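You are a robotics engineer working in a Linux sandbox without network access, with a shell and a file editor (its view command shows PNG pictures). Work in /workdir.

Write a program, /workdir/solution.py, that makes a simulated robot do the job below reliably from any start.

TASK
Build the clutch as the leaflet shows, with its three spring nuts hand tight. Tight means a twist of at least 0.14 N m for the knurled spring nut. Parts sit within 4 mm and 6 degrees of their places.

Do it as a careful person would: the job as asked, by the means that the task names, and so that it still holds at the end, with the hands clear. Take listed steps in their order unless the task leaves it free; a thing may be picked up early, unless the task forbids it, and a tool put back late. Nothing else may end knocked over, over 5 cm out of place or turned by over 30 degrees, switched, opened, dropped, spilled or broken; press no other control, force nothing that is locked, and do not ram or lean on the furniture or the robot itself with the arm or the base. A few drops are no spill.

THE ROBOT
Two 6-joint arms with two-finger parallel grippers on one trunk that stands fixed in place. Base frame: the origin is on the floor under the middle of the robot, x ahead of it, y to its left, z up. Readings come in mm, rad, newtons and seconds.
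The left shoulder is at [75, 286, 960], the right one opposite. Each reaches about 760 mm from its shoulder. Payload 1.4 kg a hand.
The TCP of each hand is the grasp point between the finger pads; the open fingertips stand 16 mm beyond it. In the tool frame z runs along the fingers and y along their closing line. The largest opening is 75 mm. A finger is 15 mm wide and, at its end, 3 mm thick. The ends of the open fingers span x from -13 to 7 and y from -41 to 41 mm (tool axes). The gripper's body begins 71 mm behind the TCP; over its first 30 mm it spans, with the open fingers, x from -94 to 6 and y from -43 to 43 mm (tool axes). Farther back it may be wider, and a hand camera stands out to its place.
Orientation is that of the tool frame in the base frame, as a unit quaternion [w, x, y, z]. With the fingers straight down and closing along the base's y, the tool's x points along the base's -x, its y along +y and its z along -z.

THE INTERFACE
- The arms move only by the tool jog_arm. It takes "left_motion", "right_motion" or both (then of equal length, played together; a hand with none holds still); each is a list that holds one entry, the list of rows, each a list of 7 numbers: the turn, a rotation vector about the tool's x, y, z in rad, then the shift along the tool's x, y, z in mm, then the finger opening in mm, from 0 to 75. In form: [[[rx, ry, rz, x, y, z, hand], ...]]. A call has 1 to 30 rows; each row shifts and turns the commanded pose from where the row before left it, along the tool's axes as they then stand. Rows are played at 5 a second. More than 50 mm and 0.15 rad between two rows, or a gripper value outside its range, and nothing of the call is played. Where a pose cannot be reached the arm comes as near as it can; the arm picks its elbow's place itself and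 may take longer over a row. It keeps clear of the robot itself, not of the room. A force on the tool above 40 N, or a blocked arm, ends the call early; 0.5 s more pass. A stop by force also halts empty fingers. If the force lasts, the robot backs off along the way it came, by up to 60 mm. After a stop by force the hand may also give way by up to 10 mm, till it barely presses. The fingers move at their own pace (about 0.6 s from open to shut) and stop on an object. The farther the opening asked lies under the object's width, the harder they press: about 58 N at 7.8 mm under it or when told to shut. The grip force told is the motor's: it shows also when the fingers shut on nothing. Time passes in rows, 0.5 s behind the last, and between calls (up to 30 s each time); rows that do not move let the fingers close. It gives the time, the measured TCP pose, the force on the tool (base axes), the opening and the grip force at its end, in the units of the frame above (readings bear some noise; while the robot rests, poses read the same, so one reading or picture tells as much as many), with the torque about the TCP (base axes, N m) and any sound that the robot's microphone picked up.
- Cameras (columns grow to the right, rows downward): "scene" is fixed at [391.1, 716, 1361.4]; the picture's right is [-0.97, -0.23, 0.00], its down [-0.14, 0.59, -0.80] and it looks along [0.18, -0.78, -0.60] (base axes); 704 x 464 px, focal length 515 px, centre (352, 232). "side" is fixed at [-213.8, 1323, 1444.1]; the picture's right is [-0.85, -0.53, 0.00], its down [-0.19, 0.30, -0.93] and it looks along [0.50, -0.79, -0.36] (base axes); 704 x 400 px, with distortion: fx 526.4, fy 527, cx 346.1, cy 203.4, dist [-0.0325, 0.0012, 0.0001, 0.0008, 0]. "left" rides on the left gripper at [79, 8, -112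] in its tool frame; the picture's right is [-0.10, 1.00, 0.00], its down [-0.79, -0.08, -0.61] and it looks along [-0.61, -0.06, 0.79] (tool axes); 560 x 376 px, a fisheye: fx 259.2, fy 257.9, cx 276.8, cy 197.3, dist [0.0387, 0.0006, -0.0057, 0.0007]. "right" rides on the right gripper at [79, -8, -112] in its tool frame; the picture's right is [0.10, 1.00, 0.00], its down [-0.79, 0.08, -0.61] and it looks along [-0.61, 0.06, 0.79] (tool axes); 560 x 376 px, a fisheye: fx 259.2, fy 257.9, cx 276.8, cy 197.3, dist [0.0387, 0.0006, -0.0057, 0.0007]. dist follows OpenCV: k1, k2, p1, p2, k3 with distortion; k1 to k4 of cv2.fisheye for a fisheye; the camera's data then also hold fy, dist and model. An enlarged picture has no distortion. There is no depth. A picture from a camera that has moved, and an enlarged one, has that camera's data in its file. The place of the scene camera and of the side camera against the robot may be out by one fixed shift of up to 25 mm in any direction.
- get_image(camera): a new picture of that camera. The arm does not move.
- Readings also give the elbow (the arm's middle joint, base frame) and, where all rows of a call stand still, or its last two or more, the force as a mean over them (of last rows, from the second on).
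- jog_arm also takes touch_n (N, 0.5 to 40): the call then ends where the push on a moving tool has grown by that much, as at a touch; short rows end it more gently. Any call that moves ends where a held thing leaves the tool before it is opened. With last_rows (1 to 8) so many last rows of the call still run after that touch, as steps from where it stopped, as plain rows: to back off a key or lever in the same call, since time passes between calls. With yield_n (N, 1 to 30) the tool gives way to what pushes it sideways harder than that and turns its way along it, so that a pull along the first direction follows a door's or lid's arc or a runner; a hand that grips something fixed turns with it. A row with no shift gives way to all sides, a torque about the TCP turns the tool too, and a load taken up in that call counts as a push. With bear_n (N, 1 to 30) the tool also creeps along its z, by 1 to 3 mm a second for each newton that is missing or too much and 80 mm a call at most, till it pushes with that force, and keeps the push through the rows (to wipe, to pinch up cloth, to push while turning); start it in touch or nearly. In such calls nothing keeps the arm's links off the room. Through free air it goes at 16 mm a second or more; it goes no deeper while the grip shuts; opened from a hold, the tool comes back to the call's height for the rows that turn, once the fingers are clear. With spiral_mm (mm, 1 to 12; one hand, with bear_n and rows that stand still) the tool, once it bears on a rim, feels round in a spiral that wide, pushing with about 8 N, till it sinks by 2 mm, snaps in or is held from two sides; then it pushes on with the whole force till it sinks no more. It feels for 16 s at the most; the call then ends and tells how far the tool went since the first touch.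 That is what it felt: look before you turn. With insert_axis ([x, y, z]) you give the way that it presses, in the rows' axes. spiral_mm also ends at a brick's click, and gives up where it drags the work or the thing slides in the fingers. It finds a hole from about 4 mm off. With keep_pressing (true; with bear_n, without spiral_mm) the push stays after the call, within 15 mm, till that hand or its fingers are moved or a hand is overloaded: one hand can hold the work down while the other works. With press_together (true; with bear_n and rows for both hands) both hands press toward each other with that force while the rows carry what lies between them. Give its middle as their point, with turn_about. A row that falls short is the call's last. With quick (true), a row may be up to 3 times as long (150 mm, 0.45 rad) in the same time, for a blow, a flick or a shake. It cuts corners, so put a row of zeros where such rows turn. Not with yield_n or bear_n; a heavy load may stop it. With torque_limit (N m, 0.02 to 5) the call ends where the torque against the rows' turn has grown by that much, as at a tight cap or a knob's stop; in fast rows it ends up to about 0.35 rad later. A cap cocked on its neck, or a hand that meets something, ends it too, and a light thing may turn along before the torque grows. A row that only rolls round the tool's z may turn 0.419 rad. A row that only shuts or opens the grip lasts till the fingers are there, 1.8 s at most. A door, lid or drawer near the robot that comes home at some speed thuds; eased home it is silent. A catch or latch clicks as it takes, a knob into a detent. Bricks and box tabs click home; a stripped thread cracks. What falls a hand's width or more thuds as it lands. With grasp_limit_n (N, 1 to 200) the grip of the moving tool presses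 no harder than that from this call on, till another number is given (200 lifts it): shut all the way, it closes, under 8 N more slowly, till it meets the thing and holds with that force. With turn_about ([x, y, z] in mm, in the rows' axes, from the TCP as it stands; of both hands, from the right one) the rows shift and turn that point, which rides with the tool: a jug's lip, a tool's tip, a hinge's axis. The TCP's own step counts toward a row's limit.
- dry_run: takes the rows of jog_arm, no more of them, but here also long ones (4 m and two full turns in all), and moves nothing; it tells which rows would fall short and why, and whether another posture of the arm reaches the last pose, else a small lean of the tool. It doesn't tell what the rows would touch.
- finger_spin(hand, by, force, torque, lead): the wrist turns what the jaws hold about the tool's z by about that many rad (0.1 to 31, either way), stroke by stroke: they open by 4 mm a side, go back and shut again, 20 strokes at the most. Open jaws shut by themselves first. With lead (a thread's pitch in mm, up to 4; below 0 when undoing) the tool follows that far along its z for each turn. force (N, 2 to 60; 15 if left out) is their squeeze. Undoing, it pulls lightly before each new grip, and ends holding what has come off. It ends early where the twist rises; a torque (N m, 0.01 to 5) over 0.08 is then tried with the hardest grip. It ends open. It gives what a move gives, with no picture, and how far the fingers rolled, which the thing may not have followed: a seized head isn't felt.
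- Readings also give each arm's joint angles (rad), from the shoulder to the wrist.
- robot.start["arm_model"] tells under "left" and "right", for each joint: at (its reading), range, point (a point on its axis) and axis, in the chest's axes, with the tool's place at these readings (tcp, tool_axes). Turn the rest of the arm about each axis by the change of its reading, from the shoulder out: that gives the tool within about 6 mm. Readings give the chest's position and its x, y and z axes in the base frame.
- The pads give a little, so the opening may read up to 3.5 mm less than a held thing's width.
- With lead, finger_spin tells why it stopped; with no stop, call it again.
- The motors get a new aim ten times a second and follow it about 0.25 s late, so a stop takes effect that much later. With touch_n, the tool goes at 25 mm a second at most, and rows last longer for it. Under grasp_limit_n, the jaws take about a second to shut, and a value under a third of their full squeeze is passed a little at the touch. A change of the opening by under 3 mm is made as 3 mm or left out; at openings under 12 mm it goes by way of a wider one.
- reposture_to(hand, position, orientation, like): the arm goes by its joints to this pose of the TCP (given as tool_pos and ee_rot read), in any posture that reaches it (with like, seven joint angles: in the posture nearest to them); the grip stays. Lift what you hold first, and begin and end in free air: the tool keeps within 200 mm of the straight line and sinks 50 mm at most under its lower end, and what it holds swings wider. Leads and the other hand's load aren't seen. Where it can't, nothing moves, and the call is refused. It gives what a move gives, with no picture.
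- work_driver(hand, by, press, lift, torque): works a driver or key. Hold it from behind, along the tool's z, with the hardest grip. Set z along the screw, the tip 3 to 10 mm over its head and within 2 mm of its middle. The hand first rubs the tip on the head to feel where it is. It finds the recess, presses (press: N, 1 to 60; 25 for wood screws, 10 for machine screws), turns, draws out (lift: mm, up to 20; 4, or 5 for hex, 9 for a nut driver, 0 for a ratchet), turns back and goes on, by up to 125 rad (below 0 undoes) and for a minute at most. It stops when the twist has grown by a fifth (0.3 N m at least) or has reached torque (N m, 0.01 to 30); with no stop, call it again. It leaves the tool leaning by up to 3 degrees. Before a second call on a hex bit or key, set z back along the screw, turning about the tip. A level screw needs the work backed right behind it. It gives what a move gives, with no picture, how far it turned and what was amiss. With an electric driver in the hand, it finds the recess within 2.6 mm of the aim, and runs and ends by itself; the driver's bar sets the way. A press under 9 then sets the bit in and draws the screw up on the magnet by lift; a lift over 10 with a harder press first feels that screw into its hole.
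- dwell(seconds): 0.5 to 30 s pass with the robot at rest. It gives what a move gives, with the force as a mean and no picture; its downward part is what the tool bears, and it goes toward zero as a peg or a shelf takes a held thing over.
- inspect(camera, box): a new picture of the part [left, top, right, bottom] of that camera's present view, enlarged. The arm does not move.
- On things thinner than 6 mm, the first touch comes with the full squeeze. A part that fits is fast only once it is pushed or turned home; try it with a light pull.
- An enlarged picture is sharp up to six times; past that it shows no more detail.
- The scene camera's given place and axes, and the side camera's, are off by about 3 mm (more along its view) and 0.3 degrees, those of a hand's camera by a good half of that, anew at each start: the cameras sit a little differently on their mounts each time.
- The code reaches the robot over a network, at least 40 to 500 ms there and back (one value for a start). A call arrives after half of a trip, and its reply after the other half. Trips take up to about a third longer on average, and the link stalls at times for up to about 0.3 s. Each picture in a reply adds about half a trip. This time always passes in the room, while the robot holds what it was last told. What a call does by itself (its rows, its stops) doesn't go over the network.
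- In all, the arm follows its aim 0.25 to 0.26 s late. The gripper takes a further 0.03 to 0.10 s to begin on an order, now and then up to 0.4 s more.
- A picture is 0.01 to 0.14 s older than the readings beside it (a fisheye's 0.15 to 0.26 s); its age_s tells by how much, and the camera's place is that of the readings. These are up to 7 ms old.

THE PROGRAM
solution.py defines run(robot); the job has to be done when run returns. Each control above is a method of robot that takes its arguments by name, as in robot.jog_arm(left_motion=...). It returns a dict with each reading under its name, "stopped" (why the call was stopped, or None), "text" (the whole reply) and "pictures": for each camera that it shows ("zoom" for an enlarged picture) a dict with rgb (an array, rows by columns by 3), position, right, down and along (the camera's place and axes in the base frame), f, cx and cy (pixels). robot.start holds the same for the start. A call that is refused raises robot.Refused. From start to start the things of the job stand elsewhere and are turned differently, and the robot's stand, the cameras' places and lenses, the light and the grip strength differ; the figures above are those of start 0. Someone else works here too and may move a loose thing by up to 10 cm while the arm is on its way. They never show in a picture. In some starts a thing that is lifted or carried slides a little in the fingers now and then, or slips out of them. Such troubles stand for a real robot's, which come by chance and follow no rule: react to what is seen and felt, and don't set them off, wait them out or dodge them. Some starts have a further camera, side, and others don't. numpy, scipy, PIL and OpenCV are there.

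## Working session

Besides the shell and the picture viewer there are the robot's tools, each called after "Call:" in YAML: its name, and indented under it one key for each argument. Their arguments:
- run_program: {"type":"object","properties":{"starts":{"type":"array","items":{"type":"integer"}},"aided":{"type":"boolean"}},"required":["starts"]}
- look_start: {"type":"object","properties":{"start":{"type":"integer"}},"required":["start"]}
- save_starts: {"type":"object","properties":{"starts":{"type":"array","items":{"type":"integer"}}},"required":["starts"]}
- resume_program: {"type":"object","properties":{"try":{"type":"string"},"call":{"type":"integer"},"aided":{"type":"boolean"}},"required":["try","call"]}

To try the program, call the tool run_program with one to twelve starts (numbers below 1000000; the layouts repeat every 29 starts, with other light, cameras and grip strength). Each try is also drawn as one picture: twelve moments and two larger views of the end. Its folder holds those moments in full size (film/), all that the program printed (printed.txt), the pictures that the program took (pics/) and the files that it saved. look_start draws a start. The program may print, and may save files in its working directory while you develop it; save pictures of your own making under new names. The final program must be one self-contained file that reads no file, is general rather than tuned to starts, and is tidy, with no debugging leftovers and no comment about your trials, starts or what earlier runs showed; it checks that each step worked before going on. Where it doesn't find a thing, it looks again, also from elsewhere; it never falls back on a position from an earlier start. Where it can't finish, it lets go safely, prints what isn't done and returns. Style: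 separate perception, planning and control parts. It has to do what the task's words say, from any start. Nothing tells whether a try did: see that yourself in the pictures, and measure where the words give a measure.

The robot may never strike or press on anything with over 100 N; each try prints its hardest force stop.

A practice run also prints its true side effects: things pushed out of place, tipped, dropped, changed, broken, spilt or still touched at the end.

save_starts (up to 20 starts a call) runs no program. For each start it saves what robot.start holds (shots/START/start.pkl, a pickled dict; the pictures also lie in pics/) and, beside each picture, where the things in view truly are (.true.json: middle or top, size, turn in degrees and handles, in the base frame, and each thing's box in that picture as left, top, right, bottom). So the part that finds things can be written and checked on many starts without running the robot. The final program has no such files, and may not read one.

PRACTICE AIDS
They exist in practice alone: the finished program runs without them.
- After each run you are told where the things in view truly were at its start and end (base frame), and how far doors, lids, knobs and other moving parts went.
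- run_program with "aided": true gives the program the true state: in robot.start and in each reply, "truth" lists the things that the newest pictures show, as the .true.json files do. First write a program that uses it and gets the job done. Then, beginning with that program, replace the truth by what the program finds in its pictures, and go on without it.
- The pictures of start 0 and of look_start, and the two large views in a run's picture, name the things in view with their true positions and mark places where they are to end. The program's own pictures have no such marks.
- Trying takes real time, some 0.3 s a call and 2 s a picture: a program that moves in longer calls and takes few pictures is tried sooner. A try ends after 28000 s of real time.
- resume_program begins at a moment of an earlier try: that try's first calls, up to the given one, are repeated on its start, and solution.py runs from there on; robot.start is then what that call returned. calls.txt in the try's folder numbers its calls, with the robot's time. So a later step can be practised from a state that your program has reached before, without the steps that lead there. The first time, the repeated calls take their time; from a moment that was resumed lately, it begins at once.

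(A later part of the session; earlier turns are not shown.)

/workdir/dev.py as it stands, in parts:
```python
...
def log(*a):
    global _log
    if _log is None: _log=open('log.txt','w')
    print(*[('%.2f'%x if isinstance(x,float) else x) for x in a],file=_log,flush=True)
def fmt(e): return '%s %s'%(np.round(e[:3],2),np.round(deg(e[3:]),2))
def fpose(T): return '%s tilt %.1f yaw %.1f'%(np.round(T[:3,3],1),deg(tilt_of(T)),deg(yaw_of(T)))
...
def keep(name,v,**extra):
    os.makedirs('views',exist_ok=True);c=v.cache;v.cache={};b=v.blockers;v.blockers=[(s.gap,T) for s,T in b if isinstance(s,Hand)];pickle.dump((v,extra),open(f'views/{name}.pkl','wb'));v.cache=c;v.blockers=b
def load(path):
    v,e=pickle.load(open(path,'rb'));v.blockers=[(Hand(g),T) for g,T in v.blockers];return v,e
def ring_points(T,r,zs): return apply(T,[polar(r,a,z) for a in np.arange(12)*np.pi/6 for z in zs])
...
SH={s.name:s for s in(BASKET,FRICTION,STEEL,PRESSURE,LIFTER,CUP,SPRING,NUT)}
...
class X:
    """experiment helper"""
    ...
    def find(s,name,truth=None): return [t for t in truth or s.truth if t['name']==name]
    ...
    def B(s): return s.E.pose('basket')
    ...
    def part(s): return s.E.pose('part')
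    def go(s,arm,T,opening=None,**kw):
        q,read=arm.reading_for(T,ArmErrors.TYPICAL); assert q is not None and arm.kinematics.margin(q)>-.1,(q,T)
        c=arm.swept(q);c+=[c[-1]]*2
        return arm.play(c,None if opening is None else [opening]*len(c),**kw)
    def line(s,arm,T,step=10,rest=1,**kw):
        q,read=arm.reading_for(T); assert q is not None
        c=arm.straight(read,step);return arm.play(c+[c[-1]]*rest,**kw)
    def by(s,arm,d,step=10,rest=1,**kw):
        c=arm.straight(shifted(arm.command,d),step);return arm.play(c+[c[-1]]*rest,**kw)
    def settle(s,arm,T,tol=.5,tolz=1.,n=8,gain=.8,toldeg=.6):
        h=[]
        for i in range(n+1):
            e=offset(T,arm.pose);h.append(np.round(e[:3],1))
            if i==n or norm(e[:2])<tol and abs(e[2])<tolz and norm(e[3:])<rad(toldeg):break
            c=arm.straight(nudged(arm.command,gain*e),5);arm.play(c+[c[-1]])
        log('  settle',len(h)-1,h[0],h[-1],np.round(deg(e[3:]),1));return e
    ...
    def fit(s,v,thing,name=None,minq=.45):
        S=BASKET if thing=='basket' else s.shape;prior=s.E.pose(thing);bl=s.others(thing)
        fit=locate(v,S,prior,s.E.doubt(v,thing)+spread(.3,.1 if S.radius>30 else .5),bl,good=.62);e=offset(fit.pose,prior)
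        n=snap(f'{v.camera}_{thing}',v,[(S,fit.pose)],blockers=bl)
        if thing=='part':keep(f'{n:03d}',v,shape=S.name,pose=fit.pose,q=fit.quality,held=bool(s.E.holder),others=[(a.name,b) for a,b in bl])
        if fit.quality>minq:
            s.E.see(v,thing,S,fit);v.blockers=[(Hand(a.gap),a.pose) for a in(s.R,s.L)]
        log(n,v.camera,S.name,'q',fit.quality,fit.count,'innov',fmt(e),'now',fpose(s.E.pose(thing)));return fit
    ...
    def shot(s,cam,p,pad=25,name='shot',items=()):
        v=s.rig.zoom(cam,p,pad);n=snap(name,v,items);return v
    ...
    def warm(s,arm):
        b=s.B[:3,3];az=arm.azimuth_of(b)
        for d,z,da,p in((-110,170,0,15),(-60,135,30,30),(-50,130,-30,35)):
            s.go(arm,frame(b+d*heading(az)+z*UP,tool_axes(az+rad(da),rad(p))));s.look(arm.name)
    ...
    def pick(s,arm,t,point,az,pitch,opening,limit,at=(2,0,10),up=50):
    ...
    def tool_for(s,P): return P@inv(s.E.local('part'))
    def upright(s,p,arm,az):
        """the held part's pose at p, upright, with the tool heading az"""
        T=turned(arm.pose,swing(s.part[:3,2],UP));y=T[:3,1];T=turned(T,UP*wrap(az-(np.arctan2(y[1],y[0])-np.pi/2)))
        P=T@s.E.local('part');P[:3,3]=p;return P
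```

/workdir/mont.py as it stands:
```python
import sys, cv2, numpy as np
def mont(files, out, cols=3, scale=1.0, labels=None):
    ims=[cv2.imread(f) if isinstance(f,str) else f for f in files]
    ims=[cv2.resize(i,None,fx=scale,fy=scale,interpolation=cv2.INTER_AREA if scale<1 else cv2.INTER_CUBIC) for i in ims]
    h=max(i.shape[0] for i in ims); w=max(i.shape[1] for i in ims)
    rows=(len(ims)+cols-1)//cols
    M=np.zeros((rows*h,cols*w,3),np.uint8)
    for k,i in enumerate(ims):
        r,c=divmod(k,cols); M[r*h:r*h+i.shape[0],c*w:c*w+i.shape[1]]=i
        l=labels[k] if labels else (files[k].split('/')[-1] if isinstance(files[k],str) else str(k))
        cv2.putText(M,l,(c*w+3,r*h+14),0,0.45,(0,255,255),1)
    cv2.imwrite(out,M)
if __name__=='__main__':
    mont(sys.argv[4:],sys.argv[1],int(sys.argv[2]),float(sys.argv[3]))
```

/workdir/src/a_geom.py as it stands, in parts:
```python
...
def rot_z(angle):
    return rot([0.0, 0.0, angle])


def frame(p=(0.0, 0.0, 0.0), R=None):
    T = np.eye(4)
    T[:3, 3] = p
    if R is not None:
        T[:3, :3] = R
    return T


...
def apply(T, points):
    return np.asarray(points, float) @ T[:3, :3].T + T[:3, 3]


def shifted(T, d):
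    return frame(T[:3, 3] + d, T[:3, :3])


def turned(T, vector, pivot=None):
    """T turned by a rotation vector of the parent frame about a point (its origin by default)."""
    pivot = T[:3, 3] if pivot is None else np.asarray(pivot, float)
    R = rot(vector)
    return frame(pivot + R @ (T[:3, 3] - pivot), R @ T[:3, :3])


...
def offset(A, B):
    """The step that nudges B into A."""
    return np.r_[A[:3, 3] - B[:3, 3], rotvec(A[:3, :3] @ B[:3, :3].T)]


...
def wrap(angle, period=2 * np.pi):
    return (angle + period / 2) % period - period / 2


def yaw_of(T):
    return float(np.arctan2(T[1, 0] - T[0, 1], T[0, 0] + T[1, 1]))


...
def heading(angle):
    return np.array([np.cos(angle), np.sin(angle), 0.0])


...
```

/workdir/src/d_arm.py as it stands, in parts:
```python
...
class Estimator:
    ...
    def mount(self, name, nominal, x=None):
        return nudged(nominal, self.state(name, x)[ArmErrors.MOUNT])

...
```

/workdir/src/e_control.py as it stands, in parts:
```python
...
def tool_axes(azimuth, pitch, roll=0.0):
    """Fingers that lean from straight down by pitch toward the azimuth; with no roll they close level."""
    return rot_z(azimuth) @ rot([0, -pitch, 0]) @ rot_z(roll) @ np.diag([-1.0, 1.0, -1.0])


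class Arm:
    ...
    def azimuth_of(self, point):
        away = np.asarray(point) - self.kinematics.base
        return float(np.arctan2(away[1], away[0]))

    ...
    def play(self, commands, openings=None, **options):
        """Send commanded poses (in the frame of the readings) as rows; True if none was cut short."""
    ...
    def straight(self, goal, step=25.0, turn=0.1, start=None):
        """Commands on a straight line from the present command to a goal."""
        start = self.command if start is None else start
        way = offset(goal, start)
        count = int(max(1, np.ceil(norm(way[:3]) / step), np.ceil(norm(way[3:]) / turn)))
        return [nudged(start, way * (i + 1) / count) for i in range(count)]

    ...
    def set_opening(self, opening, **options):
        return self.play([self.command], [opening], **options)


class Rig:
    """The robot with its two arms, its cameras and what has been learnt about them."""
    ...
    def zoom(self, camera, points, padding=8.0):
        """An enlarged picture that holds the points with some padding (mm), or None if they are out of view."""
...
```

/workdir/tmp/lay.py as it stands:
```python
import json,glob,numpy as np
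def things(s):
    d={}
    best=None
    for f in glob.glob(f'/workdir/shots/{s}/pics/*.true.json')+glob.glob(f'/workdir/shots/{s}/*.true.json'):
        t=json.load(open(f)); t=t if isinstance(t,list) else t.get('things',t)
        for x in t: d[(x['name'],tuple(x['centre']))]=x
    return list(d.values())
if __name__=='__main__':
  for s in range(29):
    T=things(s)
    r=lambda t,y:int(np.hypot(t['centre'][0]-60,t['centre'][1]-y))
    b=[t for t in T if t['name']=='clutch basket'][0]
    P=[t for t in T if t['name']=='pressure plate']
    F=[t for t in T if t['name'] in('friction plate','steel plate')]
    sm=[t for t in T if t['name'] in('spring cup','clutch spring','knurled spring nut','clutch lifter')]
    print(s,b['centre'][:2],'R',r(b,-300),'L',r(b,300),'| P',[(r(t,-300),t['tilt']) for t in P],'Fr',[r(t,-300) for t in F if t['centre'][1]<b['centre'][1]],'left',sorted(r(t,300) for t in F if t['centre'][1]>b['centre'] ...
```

```bash
cd /workdir && ls -l --time-style=full-iso runs/015_start23/{solution.py,log.txt,film.png} && tail -12 runs/015_start23/calls.txt
cat > solution.py <<'E'
import sys; sys.path.insert(0,'/workdir')
from dev import *
def run(robot):
    log(list(robot.start), list(robot.start.get('pictures',{})))
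    s=pickle.load(open('/workdir/shots/23/start.pkl','rb'));s.update({k:v for k,v in robot.start.items() if k not in('pictures',)})
    robot.start=s
    rig=Rig(robot);R=rig.arms['right']
    def tell():
        r=robot.get_image(camera='scene')
        log([(t['name'][:9],t['centre'],t['yaw']) for t in r['truth'] if t['name']=='clutch basket' or t['name'][0]=='k' and t['centre'][2]>800])
    T0=R.read;piv=apply(T0,[2,0,10]);log(T0,R.gap)
    cmd=lambda phi:turned(T0,UP*rad(phi-38),piv)
    for lim,tl in((20,None),(20,None),(30,None),(30,None),(40,.15),(40,.2),(40,None),(40,None),(50,None),(200,.3),(200,None),(200,None)):
        R.set_opening(0,grasp_limit_n=lim);log('lim',lim,tl,R.gap,R.grip,R.torque)
        for a,b in((36,28),(26,18),(16,8),(6,-2)):
            ok=R.play([cmd(phi) for phi in np.linspace(a,b,5)],**({'torque_limit':tl} if tl else {}))
            log('   ',ok,'lag',fmt(offset(cmd(b),R.read)),R.force,R.torque,R.gap,R.grip)
            if not ok:break
        R.set_opening(27);tell();R.play(R.straight(cmd(38))+[cmd(38)])
E
```

```text
-rw-r--r-- 1 agent agent 1546367 1970-01-01 00:00:00.000000000 +0000 runs/015_start23/film.png
-rw-r--r-- 1 agent agent   13823 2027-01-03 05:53:42.783415756 +0000 runs/015_start23/log.txt
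-rw-r--r-- 1 agent agent    2261 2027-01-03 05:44:59.258805184 +0000 runs/015_start23/solution.py
267 555.0 s jog_arm
268 559.6 s jog_arm
269 560.7 s jog_arm
270 561.0 s get_image
271 561.3 s get_image
272 564.8 s jog_arm
273 566.4 s jog_arm
274 567.5 s jog_arm
275 567.7 s inspect
276 568.1 s inspect
277 568.4 s get_image
278 568.8 s get_image
```

Call:
resume_program:
  try: "runs/015_start23"
  call: 274
  aided: true

```text
start 23: the program ran to its end; ended at 696 s after 87 calls; force stops 0; side effects: none; picture: runs/016_start23/film.png
truly, at the start (base frame, mm): clutch basket middle [502.0, -14.0, 786.0], turned -84.0 degrees; friction plate middle [456.0, 166.0, 760.0], turned -87.0 degrees; steel plate middle [449.0, 316.0, 759.0], turned -87.0 degrees; friction plate middle [599.0, 323.0, 760.0], turned -87.0 degrees; steel plate middle [606.0, 173.0, 759.0], turned -87.0 degrees; friction plate middle [620.0, -190.0, 760.0], turned -90.0 degrees; clutch lifter middle [489.0, -395.0, 759.0], turned 152.0 degrees; pressure plate middle [620.0, -340.0, 770.0], turned -90.0 degrees; spring cup middle [525.0, -176.0, 760.0], turned -94.0 degrees; clutch spring middle [483.0, -130.0, 765.0], turned -177.0 degrees; spring cup middle [417.0, -282.0, 760.0], turned -156.0 degrees; clutch spring middle [469.0, -334.0, 765.0], turned 91.0 degrees; spring cup middle [471.0, -286.0, 760.0], turned 108.0 degrees; clutch spring middle [520.0, -344.0, 765.0], turned -110.0 degrees; knurled spring nut middle [430.0, -165.0, 755.0], turned -90.0 degrees; knurled spring nut middle [471.0, -240.0, 755.0], turned 131.0 degrees
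truly, at the end (base frame, mm): clutch basket middle [502.0, -14.0, 786.0], turned -84.0 degrees; friction plate middle [456.0, 166.0, 760.0], turned -87.0 degrees; steel plate middle [449.0, 316.0, 759.0], turned -87.0 degrees; friction plate middle [599.0, 323.0, 760.0], turned -87.0 degrees; steel plate middle [606.0, 173.0, 759.0], turned -87.0 degrees; friction plate middle [620.0, -190.0, 760.0], turned -90.0 degrees; clutch lifter middle [489.0, -395.0, 759.0], turned 152.0 degrees; pressure plate middle [620.0, -340.0, 770.0], turned -90.0 degrees; spring cup middle [525.0, -176.0, 760.0], turned -94.0 degrees; clutch spring middle [483.0, -130.0, 765.0], turned -177.0 degrees; spring cup middle [417.0, -282.0, 760.0], turned -156.0 degrees; clutch spring middle [469.0, -334.0, 765.0], turned 91.0 degrees; spring cup middle [471.0, -286.0, 760.0], turned 108.0 degrees; clutch spring middle [520.0, -344.0, 765.0], turned -110.0 degrees; knurled spring nut middle [493.0, -36.0, 829.0], turned -45.0 degrees; knurled spring nut middle [471.0, -240.0, 755.0], turned 131.0 degrees
```

```bash
cd /workdir; ./L | cut -c1-220
```

```text
/workdir/runs/016_start23
['stopped', 'text', 'clock', 'left_tool_pos', 'left_ee_rot', 'left_wrist_force', 'left_mean force', 'left_wrist_torque', 'left_finger_gap', 'left_grasp_force', 'left_joint angles', 'left_elbow', 'right_tool_pos', 'right_
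[[ -0.35  -0.92   0.17 490.9 ]
 [ -0.74   0.38   0.55 -41.3 ]
 [ -0.57   0.07  -0.82 839.5 ]
 [  0.     0.     0.     1.  ]] 29.70
lim 20 None 17.80 16.10 [-0.02 -0.02 -0.08]
    True lag [ 0.41 -2.06  1.4 ] [-0.26 -0.02 -1.31] [ 0.7 -0.7  2.8] [ 0.03 -0.1   0.19] 17.80 15.90
    True lag [-0.72 -1.31  1.3 ] [-0.43  0.32 -1.2 ] [1.3 0.5 1. ] [-0.08 -0.12  0.14] 18.20 18.40
    True lag [-0.29 -1.75  1.8 ] [-0.1   0.   -1.01] [-3.  -1.5 -1.1] [-0.01 -0.13  0.14] 18.20 17.50
    True lag [-1.76 -0.9   1.5 ] [-0.18  0.14 -1.16] [ 2.1  0.1 -0.8] [-0.04 -0.02  0.15] 17.80 16.40
[('clutch ba', [502.0, -14.0, 786.0], -84.0), ('knurled s', [493.0, -36.0, 829.0], -41.0)]
lim 20 None 17.80 16.20 [ 0.03 -0.05 -0.01]
    True lag [ 0.01 -1.56 -0.4 ] [-0.35  0.04 -1.01] [5.2 1.9 0.1] [-0.04 -0.03  0.19] 17.80 16.20
    True lag [-1.02 -0.01  0.7 ] [-0.38  0.09 -0.84] [-4.  -1.1  0.1] [ 0.02 -0.18  0.08] 18.20 17.90
    True lag [-0.29 -0.75  0.7 ] [-0.27 -0.05 -0.9 ] [-1.7 -1.7 -0.3] [-0.02  0.02  0.08] 18.20 17.00
    True lag [-2.46 -0.6   0.7 ] [-0.34  0.26 -0.87] [0.6 0.5 1.1] [-0.1   0.01  0.09] 17.80 15.90
[('clutch ba', [502.0, -14.0, 786.0], -84.0), ('knurled s', [493.0, -36.0, 829.0], -41.0)]
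lim 30 None 17.80 31.50 [ 0.06 -0.24 -0.1 ]
    True lag [ 0.01  0.04 -0.6 ] [-0.2  -0.06 -1.53] [2.3 0.6 2.9] [ 0.   -0.03  0.25] 17.50 31.00
    True lag [-0.72 -1.31 -0.3 ] [ 0.21  0.13 -2.15] [ 0.2 -0.9  1.5] [-0.04 -0.06  0.26] 17.80 32.20
    True lag [-2.49 -1.15  0.  ] [-0.05  0.47 -1.46] [1.8 1.6 0.9] [-0.1  -0.15  0.15] 18.20 33.40
    True lag [-3.56 -1.7   0.3 ] [ 0.02  0.24 -0.82] [ 0.8  0.7 -0.9] [-0.19 -0.09  0.08] 17.50 31.10
[('clutch ba', [502.0, -14.0, 786.0], -84.0), ('knurled s', [493.0, -36.0, 829.0], -45.0)]
lim 30 None 17.80 26.20 [-0.06 -0.08 -0.08]
    True lag [-0.89  0.04 -1.1 ] [-0.35  0.05 -1.82] [0.4 0.2 1.7] [ 0.   -0.03  0.2 ] 17.50 30.40
    True lag [-2.12 -1.01 -0.7 ] [-0.12 -0.04 -1.75] [0.3 0.4 1.3] [-0.07 -0.07  0.19] 17.80 33.00
    True lag [-3.49 -1.35 -0.6 ] [-0.27  0.23 -1.62] [0.  0.8 0.3] [-0.12 -0.17  0.07] 18.20 33.40
    True lag [-4.06 -1.2  -0.5 ] [ 0.05  0.32 -1.07] [0.9 1.4 0.1] [-0.15 -0.1   0.03] 17.50 30.70
[('clutch ba', [502.0, -14.0, 786.0], -84.0), ('knurled s', [493.0, -36.0, 829.0], -45.0)]
lim 40 0.15 17.80 36.90 [-0.08 -0.04  0.02]
!! jog_arm stopped in row 3 (right hand): the torque grew by the amount asked; the commanded pose is now the measured one
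    False lag [-0.39 -0.26  0.1 ] [-0.01 -0.28 -6.99] [-1.1  0.3 -0.4] [-0.03 -0.04 -0.07] 17.50 35.30
[('clutch ba', [502.0, -14.0, 786.0], -84.0), ('knurled s', [493.0, -36.0, 829.0], -45.0)]
lim 40 0.20 17.80 37.10 [-0.05 -0.1  -0.05]
!! jog_arm stopped in row 5 (right hand): the torque grew by the amount asked; the commanded pose is now the measured one
    False lag [ 0.01 -1.96 -0.6 ] [-0.26  0.13 -4.31] [-0.8 -0.2 -0.2] [ 0.03  0.05 -0.01] 17.50 35.40
[('clutch ba', [502.0, -14.0, 786.0], -84.0), ('knurled s', [493.0, -36.0, 829.0], -45.0)]
lim 40 None 17.80 37.30 [-0.01 -0.16 -0.11]
    True lag [-1.09 -2.76 -2.4 ] [-0.53  0.34 -1.41] [2.9 0.6 1.4] [0.   0.   0.23] 17.50 36.10
    True lag [-1.72 -4.11 -2.6 ] [-0.34  0.58 -1.66] [ 5.5  1.7 -0.8] [0.   0.08 0.33] 17.80 38.50
    True lag [-2.59 -3.25 -2.3 ] [-0.47  0.63 -1.27] [ 5.5  3.2 -0.1] [-0.08 -0.02  0.19] 18.20 38.70
    True lag [-3.36 -2.2  -1.6 ] [-0.21  0.59 -0.54] [-0.3  1.1  0.7] [-0.1  -0.11  0.08] 17.50 35.60
[('clutch ba', [502.0, -14.0, 786.0], -84.0), ('knurled s', [493.0, -36.0, 829.0], -45.0)]
lim 40 None 17.80 36.10 [-0.05 -0.19 -0.14]
    True lag [-0.79 -1.76 -1.1 ] [-0.37  0.23 -1.59] [1.  0.2 1.9] [ 0.   -0.01  0.22] 17.50 35.00
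    True lag [-2.22 -2.61 -0.9 ] [-0.24  0.7  -1.73] [1.5 0.4 1.1] [-0.08  0.03  0.28] 17.80 37.30
    True lag [-1.69 -2.95 -0.5 ] [ 0.07  0.47 -1.27] [-3.4 -2.2  0.3] [ 0.01 -0.14  0.17] 17.80 37.90
    True lag [-1.96 -2.2  -0.4 ] [ 0.24  0.22 -0.85] [-0.1  0.3  0.1] [ 0.03 -0.11  0.14] 17.50 35.10
[('clutch ba', [502.0, -14.0, 786.0], -84.0), ('knurled s', [493.0, -36.0, 829.0], -45.0)]
lim 50 None 17.50 53.00 [ 0.03 -0.17 -0.11]
    True lag [-0.79 -1.76 -2.  ] [-0.13  0.37 -1.73] [5.4 1.3 0.6] [-0.04  0.08  0.34] 17.10 53.10
    True lag [-2.52 -2.21 -1.3 ] [-0.26  0.42 -2.45] [0.8 0.  2. ] [-0.07 -0.04  0.33] 17.80 53.10
    True lag [-3.59 -2.15 -1.  ] [-0.17  0.45 -1.48] [1.5 0.3 0.4] [-0.11 -0.15  0.18] 17.80 53.30
    True lag [-3.96 -1.7  -0.8 ] [ 0.03  0.5  -1.02] [0.9 0.9 0.6] [-0.16 -0.15  0.06] 17.50 52.90
[('clutch ba', [502.0, -14.0, 786.0], -84.0), ('knurled s', [493.0, -36.0, 829.0], -45.0)]
lim 200 0.30 17.50 53.00 [-0.1  -0.21 -0.11]
!! jog_arm stopped in row 5 (right hand): the torque grew by the amount asked; the commanded pose is now the measured one
    False lag [-0.59 -2.76 -2.3 ] [-0.11  0.25 -2.51] [-0.3  0.6 -1.1] [0.   0.02 0.02] 17.10 52.40
[('clutch ba', [502.0, -14.0, 786.0], -84.0), ('knurled s', [493.0, -36.0, 829.0], -45.0)]
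lim 200 None 17.50 53.30 [-0.01 -0.17 -0.15]
    True lag [-0.89 -2.06 -2.2 ] [-0.62  0.59 -1.81] [2.4 0.8 1.4] [-0.01  0.03  0.32] 17.10 52.40
    True lag [-2.22 -2.31 -1.7 ] [-0.32  0.88 -1.84] [ 0.6 -0.2  1. ] [-0.04  0.06  0.28] 17.80 53.70
    True lag [-2.69 -3.15 -1.9 ] [-0.14  0.97 -0.84] [3.5 2.6 2.1] [-0.07 -0.01  0.18] 17.80 53.10
    True lag [-2.96 -1.3  -1.2 ] [-0.05  0.56 -0.65] [-1.6 -0.7 -0.5] [-0.09 -0.16  0.04] 17.50 53.50
[('clutch ba', [502.0, -14.0, 786.0], -84.0), ('knurled s', [493.0, -36.0, 829.0], -45.0)]
lim 200 None 17.50 52.90 [-0.07 -0.13 -0.1 ]
    True lag [-0.99 -1.86 -0.9 ] [-0.19  0.38 -1.75] [2.2 1.2 1.3] [0.03 0.05 0.29] 17.10 53.10
    True lag [-2.42 -2.21 -0.5 ] [-0.39  0.49 -1.92] [0.  0.2 0.6] [-0.06 -0.04  0.37] 17.80 52.80
    True lag [-2.89 -1.75 -0.5 ] [-0.1   0.63 -1.36] [2.3 1.3 1. ] [-0.11 -0.05  0.17] 17.80 52.80
    True lag [-2.96 -1.2  -0.1 ] [ 0.12  0.27 -0.64] [-0.9  0.6  0.7] [-0.11 -0.21 -0.02] 17.50 53.20
[('clutch ba', [502.0, -14.0, 786.0], -84.0), ('knurled s', [493.0, -36.0, 829.0], -45.0)]
```

```bash
cd /workdir
cat > solution.py <<'E'
import sys; sys.path.insert(0,'/workdir')
from dev import *
def run(robot):
    x=X(robot);R=x.R;L=x.L
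    x.warm(L);x.go(L,frame([250,330,1000],tool_axes(0,0)))
    truth=[]
    def shoot(arm,name,target,half):
        v=x.rig.zoom(arm.name,np.array(target)+[[-half,-half,0],[half,half,0],[-half,half,0],[half,-half,0]],0)
        keep(name,v);cv2.imwrite(f'views/{name}.png',v.rgb[...,::-1])
    def aim(arm,target,az,lean,dist):
        Rm=tool_axes(az,rad(lean-15));d=rot_z(az)@rot([0,-rad(lean),0])@-UP
        T=frame(np.array(target)-dist*d-Rm@arm.mount[:3,3],Rm);x.go(arm,T)
    aim(L,[540,270,750],0,25,380);shoot(L,'left0',[540,270,750],170)
    x.warm(R)
    for i,(tx,ty) in enumerate(((440,-130),(440,-360),(600,-400),(600,-170))):
        t=[tx,ty,750];aim(R,t,R.azimuth_of(t),20 if tx<500 else 35,320);shoot(R,f'right{i}',t,115)
    r=robot.get_image(camera='scene');pickle.dump((r['truth']+x.truth,x.B),open('views/truth.pkl','wb'))
E
```

```text
(no output)
```

Call:
run_program:
  starts: [20,15,3]
  aided: true

```text
start 20: the program crashed; ended at 19 s after 12 calls; force stops 0; side effects: none; picture: runs/017_start20/film.png
truly, at the start (base frame, mm): clutch basket middle [595.0, 60.0, 786.0], turned -81.0 degrees; friction plate middle [470.0, 240.0, 760.0], turned -90.0 degrees; steel plate middle [470.0, 390.0, 759.0], turned -90.0 degrees; friction plate middle [620.0, 390.0, 760.0], turned -90.0 degrees; steel plate middle [620.0, 240.0, 759.0], turned -90.0 degrees; friction plate middle [620.0, -140.0, 760.0], turned -90.0 degrees; clutch lifter middle [443.0, -303.0, 759.0], turned 59.0 degrees; pressure plate middle [625.0, -316.0, 770.0], turned -165.0 degrees; spring cup middle [444.0, -43.0, 751.0], turned -179.0 degrees; clutch spring middle [376.0, -219.0, 748.0], turned -88.0 degrees; spring cup middle [489.0, -192.0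, 760.0], turned 43.0 degrees; clutch spring middle [516.0, -306.0, 765.0], turned 31.0 degrees; spring cup middle [510.0, -235.0, 760.0], turned -90.0 degrees; clutch spring middle [468.0, -249.0, 765.0], turned 22.0 degrees; knurled spring nut middle [503.0, -59.0, 749.0], turned -180.0 degrees; knurled spring nut middle [430.0, -175.0, 755.0], turned -90.0 degrees
truly, at the end (base frame, mm): clutch basket middle [595.0, 60.0, 786.0], turned -81.0 degrees; friction plate middle [470.0, 240.0, 760.0], turned -90.0 degrees; steel plate middle [470.0, 390.0, 759.0], turned -90.0 degrees; friction plate middle [620.0, 390.0, 760.0], turned -90.0 degrees; steel plate middle [620.0, 240.0, 759.0], turned -90.0 degrees; friction plate middle [620.0, -140.0, 760.0], turned -90.0 degrees; clutch lifter middle [443.0, -303.0, 759.0], turned 59.0 degrees; pressure plate middle [625.0, -316.0, 770.0], turned -165.0 degrees; spring cup middle [444.0, -43.0, 751.0], turned -179.0 degrees; clutch spring middle [376.0, -219.0, 748.0], turned -88.0 degrees; spring cup middle [489.0, -192.0, 760.0], turned 43.0 degrees; clutch spring middle [516.0, -306.0, 765.0], turned 31.0 degrees; spring cup middle [510.0, -235.0, 760.0], turned -90.0 degrees; clutch spring middle [468.0, -249.0, 765.0], turned 22.0 degrees; knurled spring nut middle [503.0, -59.0, 749.0], turned -180.0 degrees; knurled spring nut middle [430.0, -175.0, 755.0], turned -90.0 degrees
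Traceback (most recent call last):
  File "solution.py", line 14, in run
    x.warm(R)
    ~~~~~~^^^
  File "/workdir/dev.py", line 98, in warm
    s.go(arm,frame(b+d*heading(az)+z*UP,tool_axes(az+rad(da),rad(p))));s.look(arm.name)
    ~~~~^^^^^^^^^^^^^^^^^^^^^^^^^^^^^^^^^^^^^^^^^^^^^^^^^^^^^^^^^^^^^^
  File "/workdir/dev.py", line 54, in go
    q,read=arm.reading_for(T,ArmErrors.TYPICAL); assert q is not None and arm.kinematics.margin(q)>-.1,(q,T)
                                                        ^^^^^^^^^^^^^^^^^^^^^^^^^^^^^^^^^^^^^^^^^^^^^^
AssertionError: (None, array([[ -0.8 ,  -0.56,   0.21, 503.7 ],
       [ -0.54,   0.83,   0.14,  -1.43],
       [ -0.26,   0.  ,  -0.97, 910.  ],
       [  0.  ,   0.  ,   0.  ,   1.  ]]))

start 15: the program ran to its end; ended at 48 s after 27 calls; force stops 0; side effects: none; picture: runs/017_start15/film.png
truly, at the start (base frame, mm): clutch basket middle [593.0, 0.0, 786.0], turned -85.0 degrees; friction plate middle [492.0, 196.0, 760.0], turned -95.0 degrees; steel plate middle [504.0, 345.0, 759.0], turned -95.0 degrees; friction plate middle [654.0, 333.0, 760.0], turned -95.0 degrees; steel plate middle [642.0, 184.0, 759.0], turned -95.0 degrees; friction plate middle [670.0, -190.0, 760.0], turned -90.0 degrees; clutch lifter middle [454.0, -336.0, 759.0], turned -117.0 degrees; pressure plate middle [670.0, -340.0, 770.0], turned -90.0 degrees; spring cup middle [465.0, -127.0, 760.0], turned 35.0 degrees; clutch spring middle [493.0, -167.0, 765.0], turned -3.0 degrees; spring cup middle [560.0, -225.0, 760.0], turned -90.0 degrees; clutch spring middle [512.0, -301.0, 765.0], turned -96.0 degrees; spring cup middle [514.0, -206.0, 760.0], turned -38.0 degrees; clutch spring middle [589.0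, -367.0, 765.0], turned 35.0 degrees; knurled spring nut middle [441.0, -260.0, 751.0], turned -81.0 degrees; knurled spring nut middle [460.0, -213.0, 755.0], turned -79.0 degrees
truly, at the end (base frame, mm): clutch basket middle [593.0, 0.0, 786.0], turned -85.0 degrees; friction plate middle [492.0, 196.0, 760.0], turned -95.0 degrees; steel plate middle [504.0, 345.0, 759.0], turned -95.0 degrees; friction plate middle [654.0, 333.0, 760.0], turned -95.0 degrees; steel plate middle [642.0, 184.0, 759.0], turned -95.0 degrees; friction plate middle [670.0, -190.0, 760.0], turned -90.0 degrees; clutch lifter middle [454.0, -336.0, 759.0], turned -117.0 degrees; pressure plate middle [670.0, -340.0, 770.0], turned -90.0 degrees; spring cup middle [465.0, -127.0, 760.0], turned 35.0 degrees; clutch spring middle [493.0, -167.0, 765.0], turned -3.0 degrees; spring cup middle [560.0, -225.0, 760.0], turned -90.0 degrees; clutch spring middle [512.0, -301.0, 765.0], turned -96.0 degrees; spring cup middle [514.0, -206.0, 760.0], turned -38.0 degrees; clutch spring middle [589.0, -367.0, 765.0], turned 35.0 degrees; knurled spring nut middle [441.0, -260.0, 751.0], turned -81.0 degrees; knurled spring nut middle [460.0, -213.0, 755.0], turned -79.0 degrees

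start 3: the program ran to its end; ended at 42 s after 27 calls; force stops 0; side effects: none; picture: runs/017_start3/film.png
truly, at the start (base frame, mm): clutch basket middle [584.0, -8.0, 786.0], turned -82.0 degrees; friction plate middle [448.0, 175.0, 760.0], turned -90.0 degrees; steel plate middle [447.0, 325.0, 759.0], turned -90.0 degrees; friction plate middle [597.0, 326.0, 760.0], turned -90.0 degrees; steel plate middle [598.0, 176.0, 759.0], turned -90.0 degrees; friction plate middle [625.0, -193.0, 760.0], turned -87.0 degrees; clutch lifter middle [461.0, -338.0, 759.0], turned 54.0 degrees; pressure plate middle [658.0, -397.0, 766.0], turned -115.0 degrees; spring cup middle [503.0, -139.0, 760.0], turned 14.0 degrees; clutch spring middle [391.0, -355.0, 756.0], turned 114.0 degrees; spring cup middle [542.0, -355.0, 760.0], turned 85.0 degrees; clutch spring middle [447.0, -236.0, 765.0], turned -3.0 degrees; spring cup middle [524.0, -281.0, 760.0], turned 29.0 degrees; clutch spring middle [594.0, -290.0, 765.0], turned 128.0 degrees; knurled spring nut middle [434.0, -177.0, 755.0], turned -87.0 degrees; knurled spring nut middle [535.0, -213.0, 755.0], turned -143.0 degrees
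truly, at the end (base frame, mm): clutch basket middle [584.0, -8.0, 786.0], turned -82.0 degrees; friction plate middle [448.0, 175.0, 760.0], turned -90.0 degrees; steel plate middle [447.0, 325.0, 759.0], turned -90.0 degrees; friction plate middle [597.0, 326.0, 760.0], turned -90.0 degrees; steel plate middle [598.0, 176.0, 759.0], turned -90.0 degrees; friction plate middle [625.0, -193.0, 760.0], turned -87.0 degrees; clutch lifter middle [461.0, -338.0, 759.0], turned 54.0 degrees; pressure plate middle [658.0, -397.0, 766.0], turned -115.0 degrees; spring cup middle [503.0, -139.0, 760.0], turned 14.0 degrees; clutch spring middle [391.0, -355.0, 756.0], turned 114.0 degrees; spring cup middle [542.0, -355.0, 760.0], turned 85.0 degrees; clutch spring middle [447.0, -236.0, 765.0], turned -3.0 degrees; spring cup middle [524.0, -281.0, 760.0], turned 29.0 degrees; clutch spring middle [594.0, -290.0, 765.0], turned 128.0 degrees; knurled spring nut middle [434.0, -177.0, 755.0], turned -87.0 degrees; knurled spring nut middle [535.0, -213.0, 755.0], turned -143.0 degrees
```

```bash
cd /workdir && python3 mont.py tmp/m.png 3 1 runs/017_start15/views/{right0,right1,right2,right3,left0}.png runs/017_start3/views/right2.png
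```

```text
(no output)
```

View /workdir/tmp/m.png

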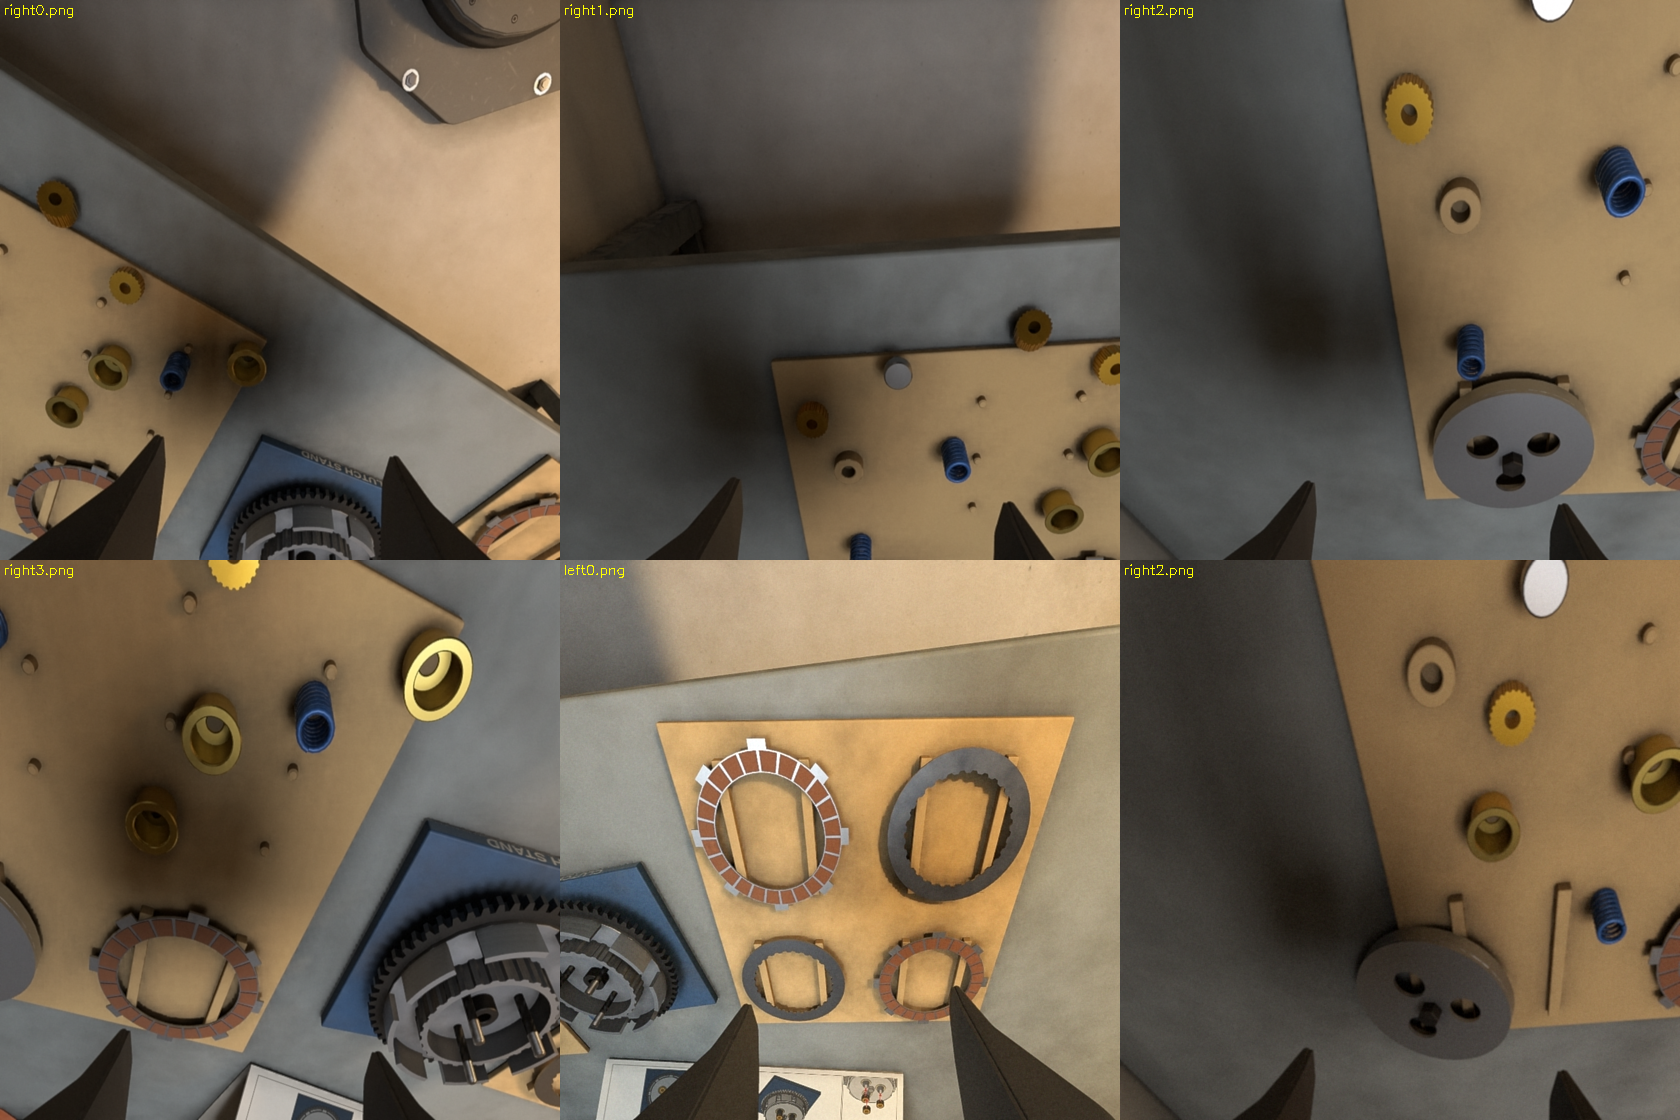

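```bash
cd /workdir && cat > solution.py <<'E'
import sys; sys.path.insert(0,'/workdir')
from dev import *
def run(robot):
    x=X(robot);R=x.R;L=x.L;x.warm(R);x.go(R,frame([330,-330,960],tool_axes(0,.2)));x.warm(L)
    F=sorted(x.find('friction plate'),key=lambda t:-t['centre'][1]);S=x.find('steel plate')
    z=FLOOR
    for n,t in enumerate([F[0],S[0],F[1],S[1],F[2]]):
        A=L if t['centre'][1]>0 else R;fr=t['name'][0]=='f';pitch=40
        if A is R:x.go(L,frame([330,330,960],tool_axes(0,.2)))
        side=1 if t['centre'][1]<250 else -1
        az=rad(t['yaw']+90);p=rad(pitch);d=4.2
        pt=lambda T:inv(T)[:3,:3]@heading(az+side*np.pi/2)*(52 if fr else 48.6)+1.2*UP
        x.pick(A,t,pt,az,pitch,32,40,at=(7.3-d*np.sin(p),0,15.5-d*np.cos(p)),up=40);x.by(A,70*UP)
        log('lifted ring',fpose(x.part));x.tell(t['name'],x.part[:3,3])
        P=x.upright(x.B[:3,3],A,A.azimuth_of(x.B[:3,3]));P=turned(P,UP*wrap(yaw_of(x.B)-yaw_of(P),rad(45 if fr else 12)))
        rel=inv(x.B)@P
        goal=lambda h:x.tool_for(shifted(x.B@rel,h*UP))
        def look():
            v=x.rig.zoom(A.name,ring_points(x.B,68,(40,90)),6);x.fit(v,'basket');x.fit(v,'part')
        x.go(A,goal(115));look();x.line(A,goal(78),8);look();x.settle(A,goal(74),.5,1.5);look();x.settle(A,goal(69),.5,1.);look();x.settle(A,goal(69),.4,1.)
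        log('release at',fmt(offset(x.part,x.B@rel)));x.tell(t['name'],x.part[:3,3])
        A.set_opening(A.gap+8);x.shape=None;x.by(A,45*UP)
        ts=x.tell(t['name'],x.B[:3,3]+(z+8)*UP);x.shot(A.name,ring_points(x.B,68,(40,70)),5,'placed')
        x.built.append((SH[t['name']],shifted(rel,z*UP)));z+=3 if fr else 2;x.by(A,50*UP)
    x.tell('friction plate');x.tell('steel plate');log('CALLS')
E
```

```text
(no output)
```

Call:
run_program:
  starts: [23]
  aided: true

```text
start 23: the program ran to its end; ended at 340 s after 268 calls; force stops 0; side effects: none; picture: runs/018_start23/film.png
truly, at the start (base frame, mm): clutch basket middle [502.0, -14.0, 786.0], turned -84.0 degrees; friction plate middle [456.0, 166.0, 760.0], turned -87.0 degrees; steel plate middle [449.0, 316.0, 759.0], turned -87.0 degrees; friction plate middle [599.0, 323.0, 760.0], turned -87.0 degrees; steel plate middle [606.0, 173.0, 759.0], turned -87.0 degrees; friction plate middle [620.0, -190.0, 760.0], turned -90.0 degrees; clutch lifter middle [489.0, -395.0, 759.0], turned 152.0 degrees; pressure plate middle [620.0, -340.0, 770.0], turned -90.0 degrees; spring cup middle [525.0, -176.0, 760.0], turned -94.0 degrees; clutch spring middle [483.0, -130.0, 765.0], turned -177.0 degrees; spring cup middle [417.0, -282.0, 760.0], turned -156.0 degrees; clutch spring middle [469.0, -334.0, 765.0], turned 91.0 degrees; spring cup middle [471.0, -286.0, 760.0], turned 108.0 degrees; clutch spring middle [520.0, -344.0, 765.0], turned -110.0 degrees; knurled spring nut middle [430.0, -165.0, 755.0], turned -90.0 degrees; knurled spring nut middle [471.0, -240.0, 755.0], turned 131.0 degrees
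truly, at the end (base frame, mm): clutch basket middle [502.0, -14.0, 786.0], turned -84.0 degrees; friction plate middle [493.0, -36.0, 809.0], turned -119.0 degrees; steel plate middle [510.0, -19.0, 806.0], turned -136.0 degrees; friction plate middle [503.0, -14.0, 784.0], turned -129.0 degrees; steel plate middle [612.0, 182.0, 759.0], turned -81.0 degrees; friction plate middle [488.0, -26.0, 812.0], turned -25.0 degrees; clutch lifter middle [489.0, -395.0, 759.0], turned 152.0 degrees; pressure plate middle [620.0, -340.0, 770.0], turned -90.0 degrees; spring cup middle [525.0, -176.0, 760.0], turned -94.0 degrees; clutch spring middle [483.0, -130.0, 765.0], turned -177.0 degrees; spring cup middle [417.0, -282.0, 760.0], turned -156.0 degrees; clutch spring middle [469.0, -334.0, 765.0], turned 91.0 degrees; spring cup middle [471.0, -286.0, 760.0], turned 108.0 degrees; clutch spring middle [520.0, -344.0, 765.0], turned -110.0 degrees; knurled spring nut middle [430.0, -165.0, 755.0], turned -90.0 degrees; knurled spring nut middle [471.0, -240.0, 755.0], turned 131.0 degrees
```

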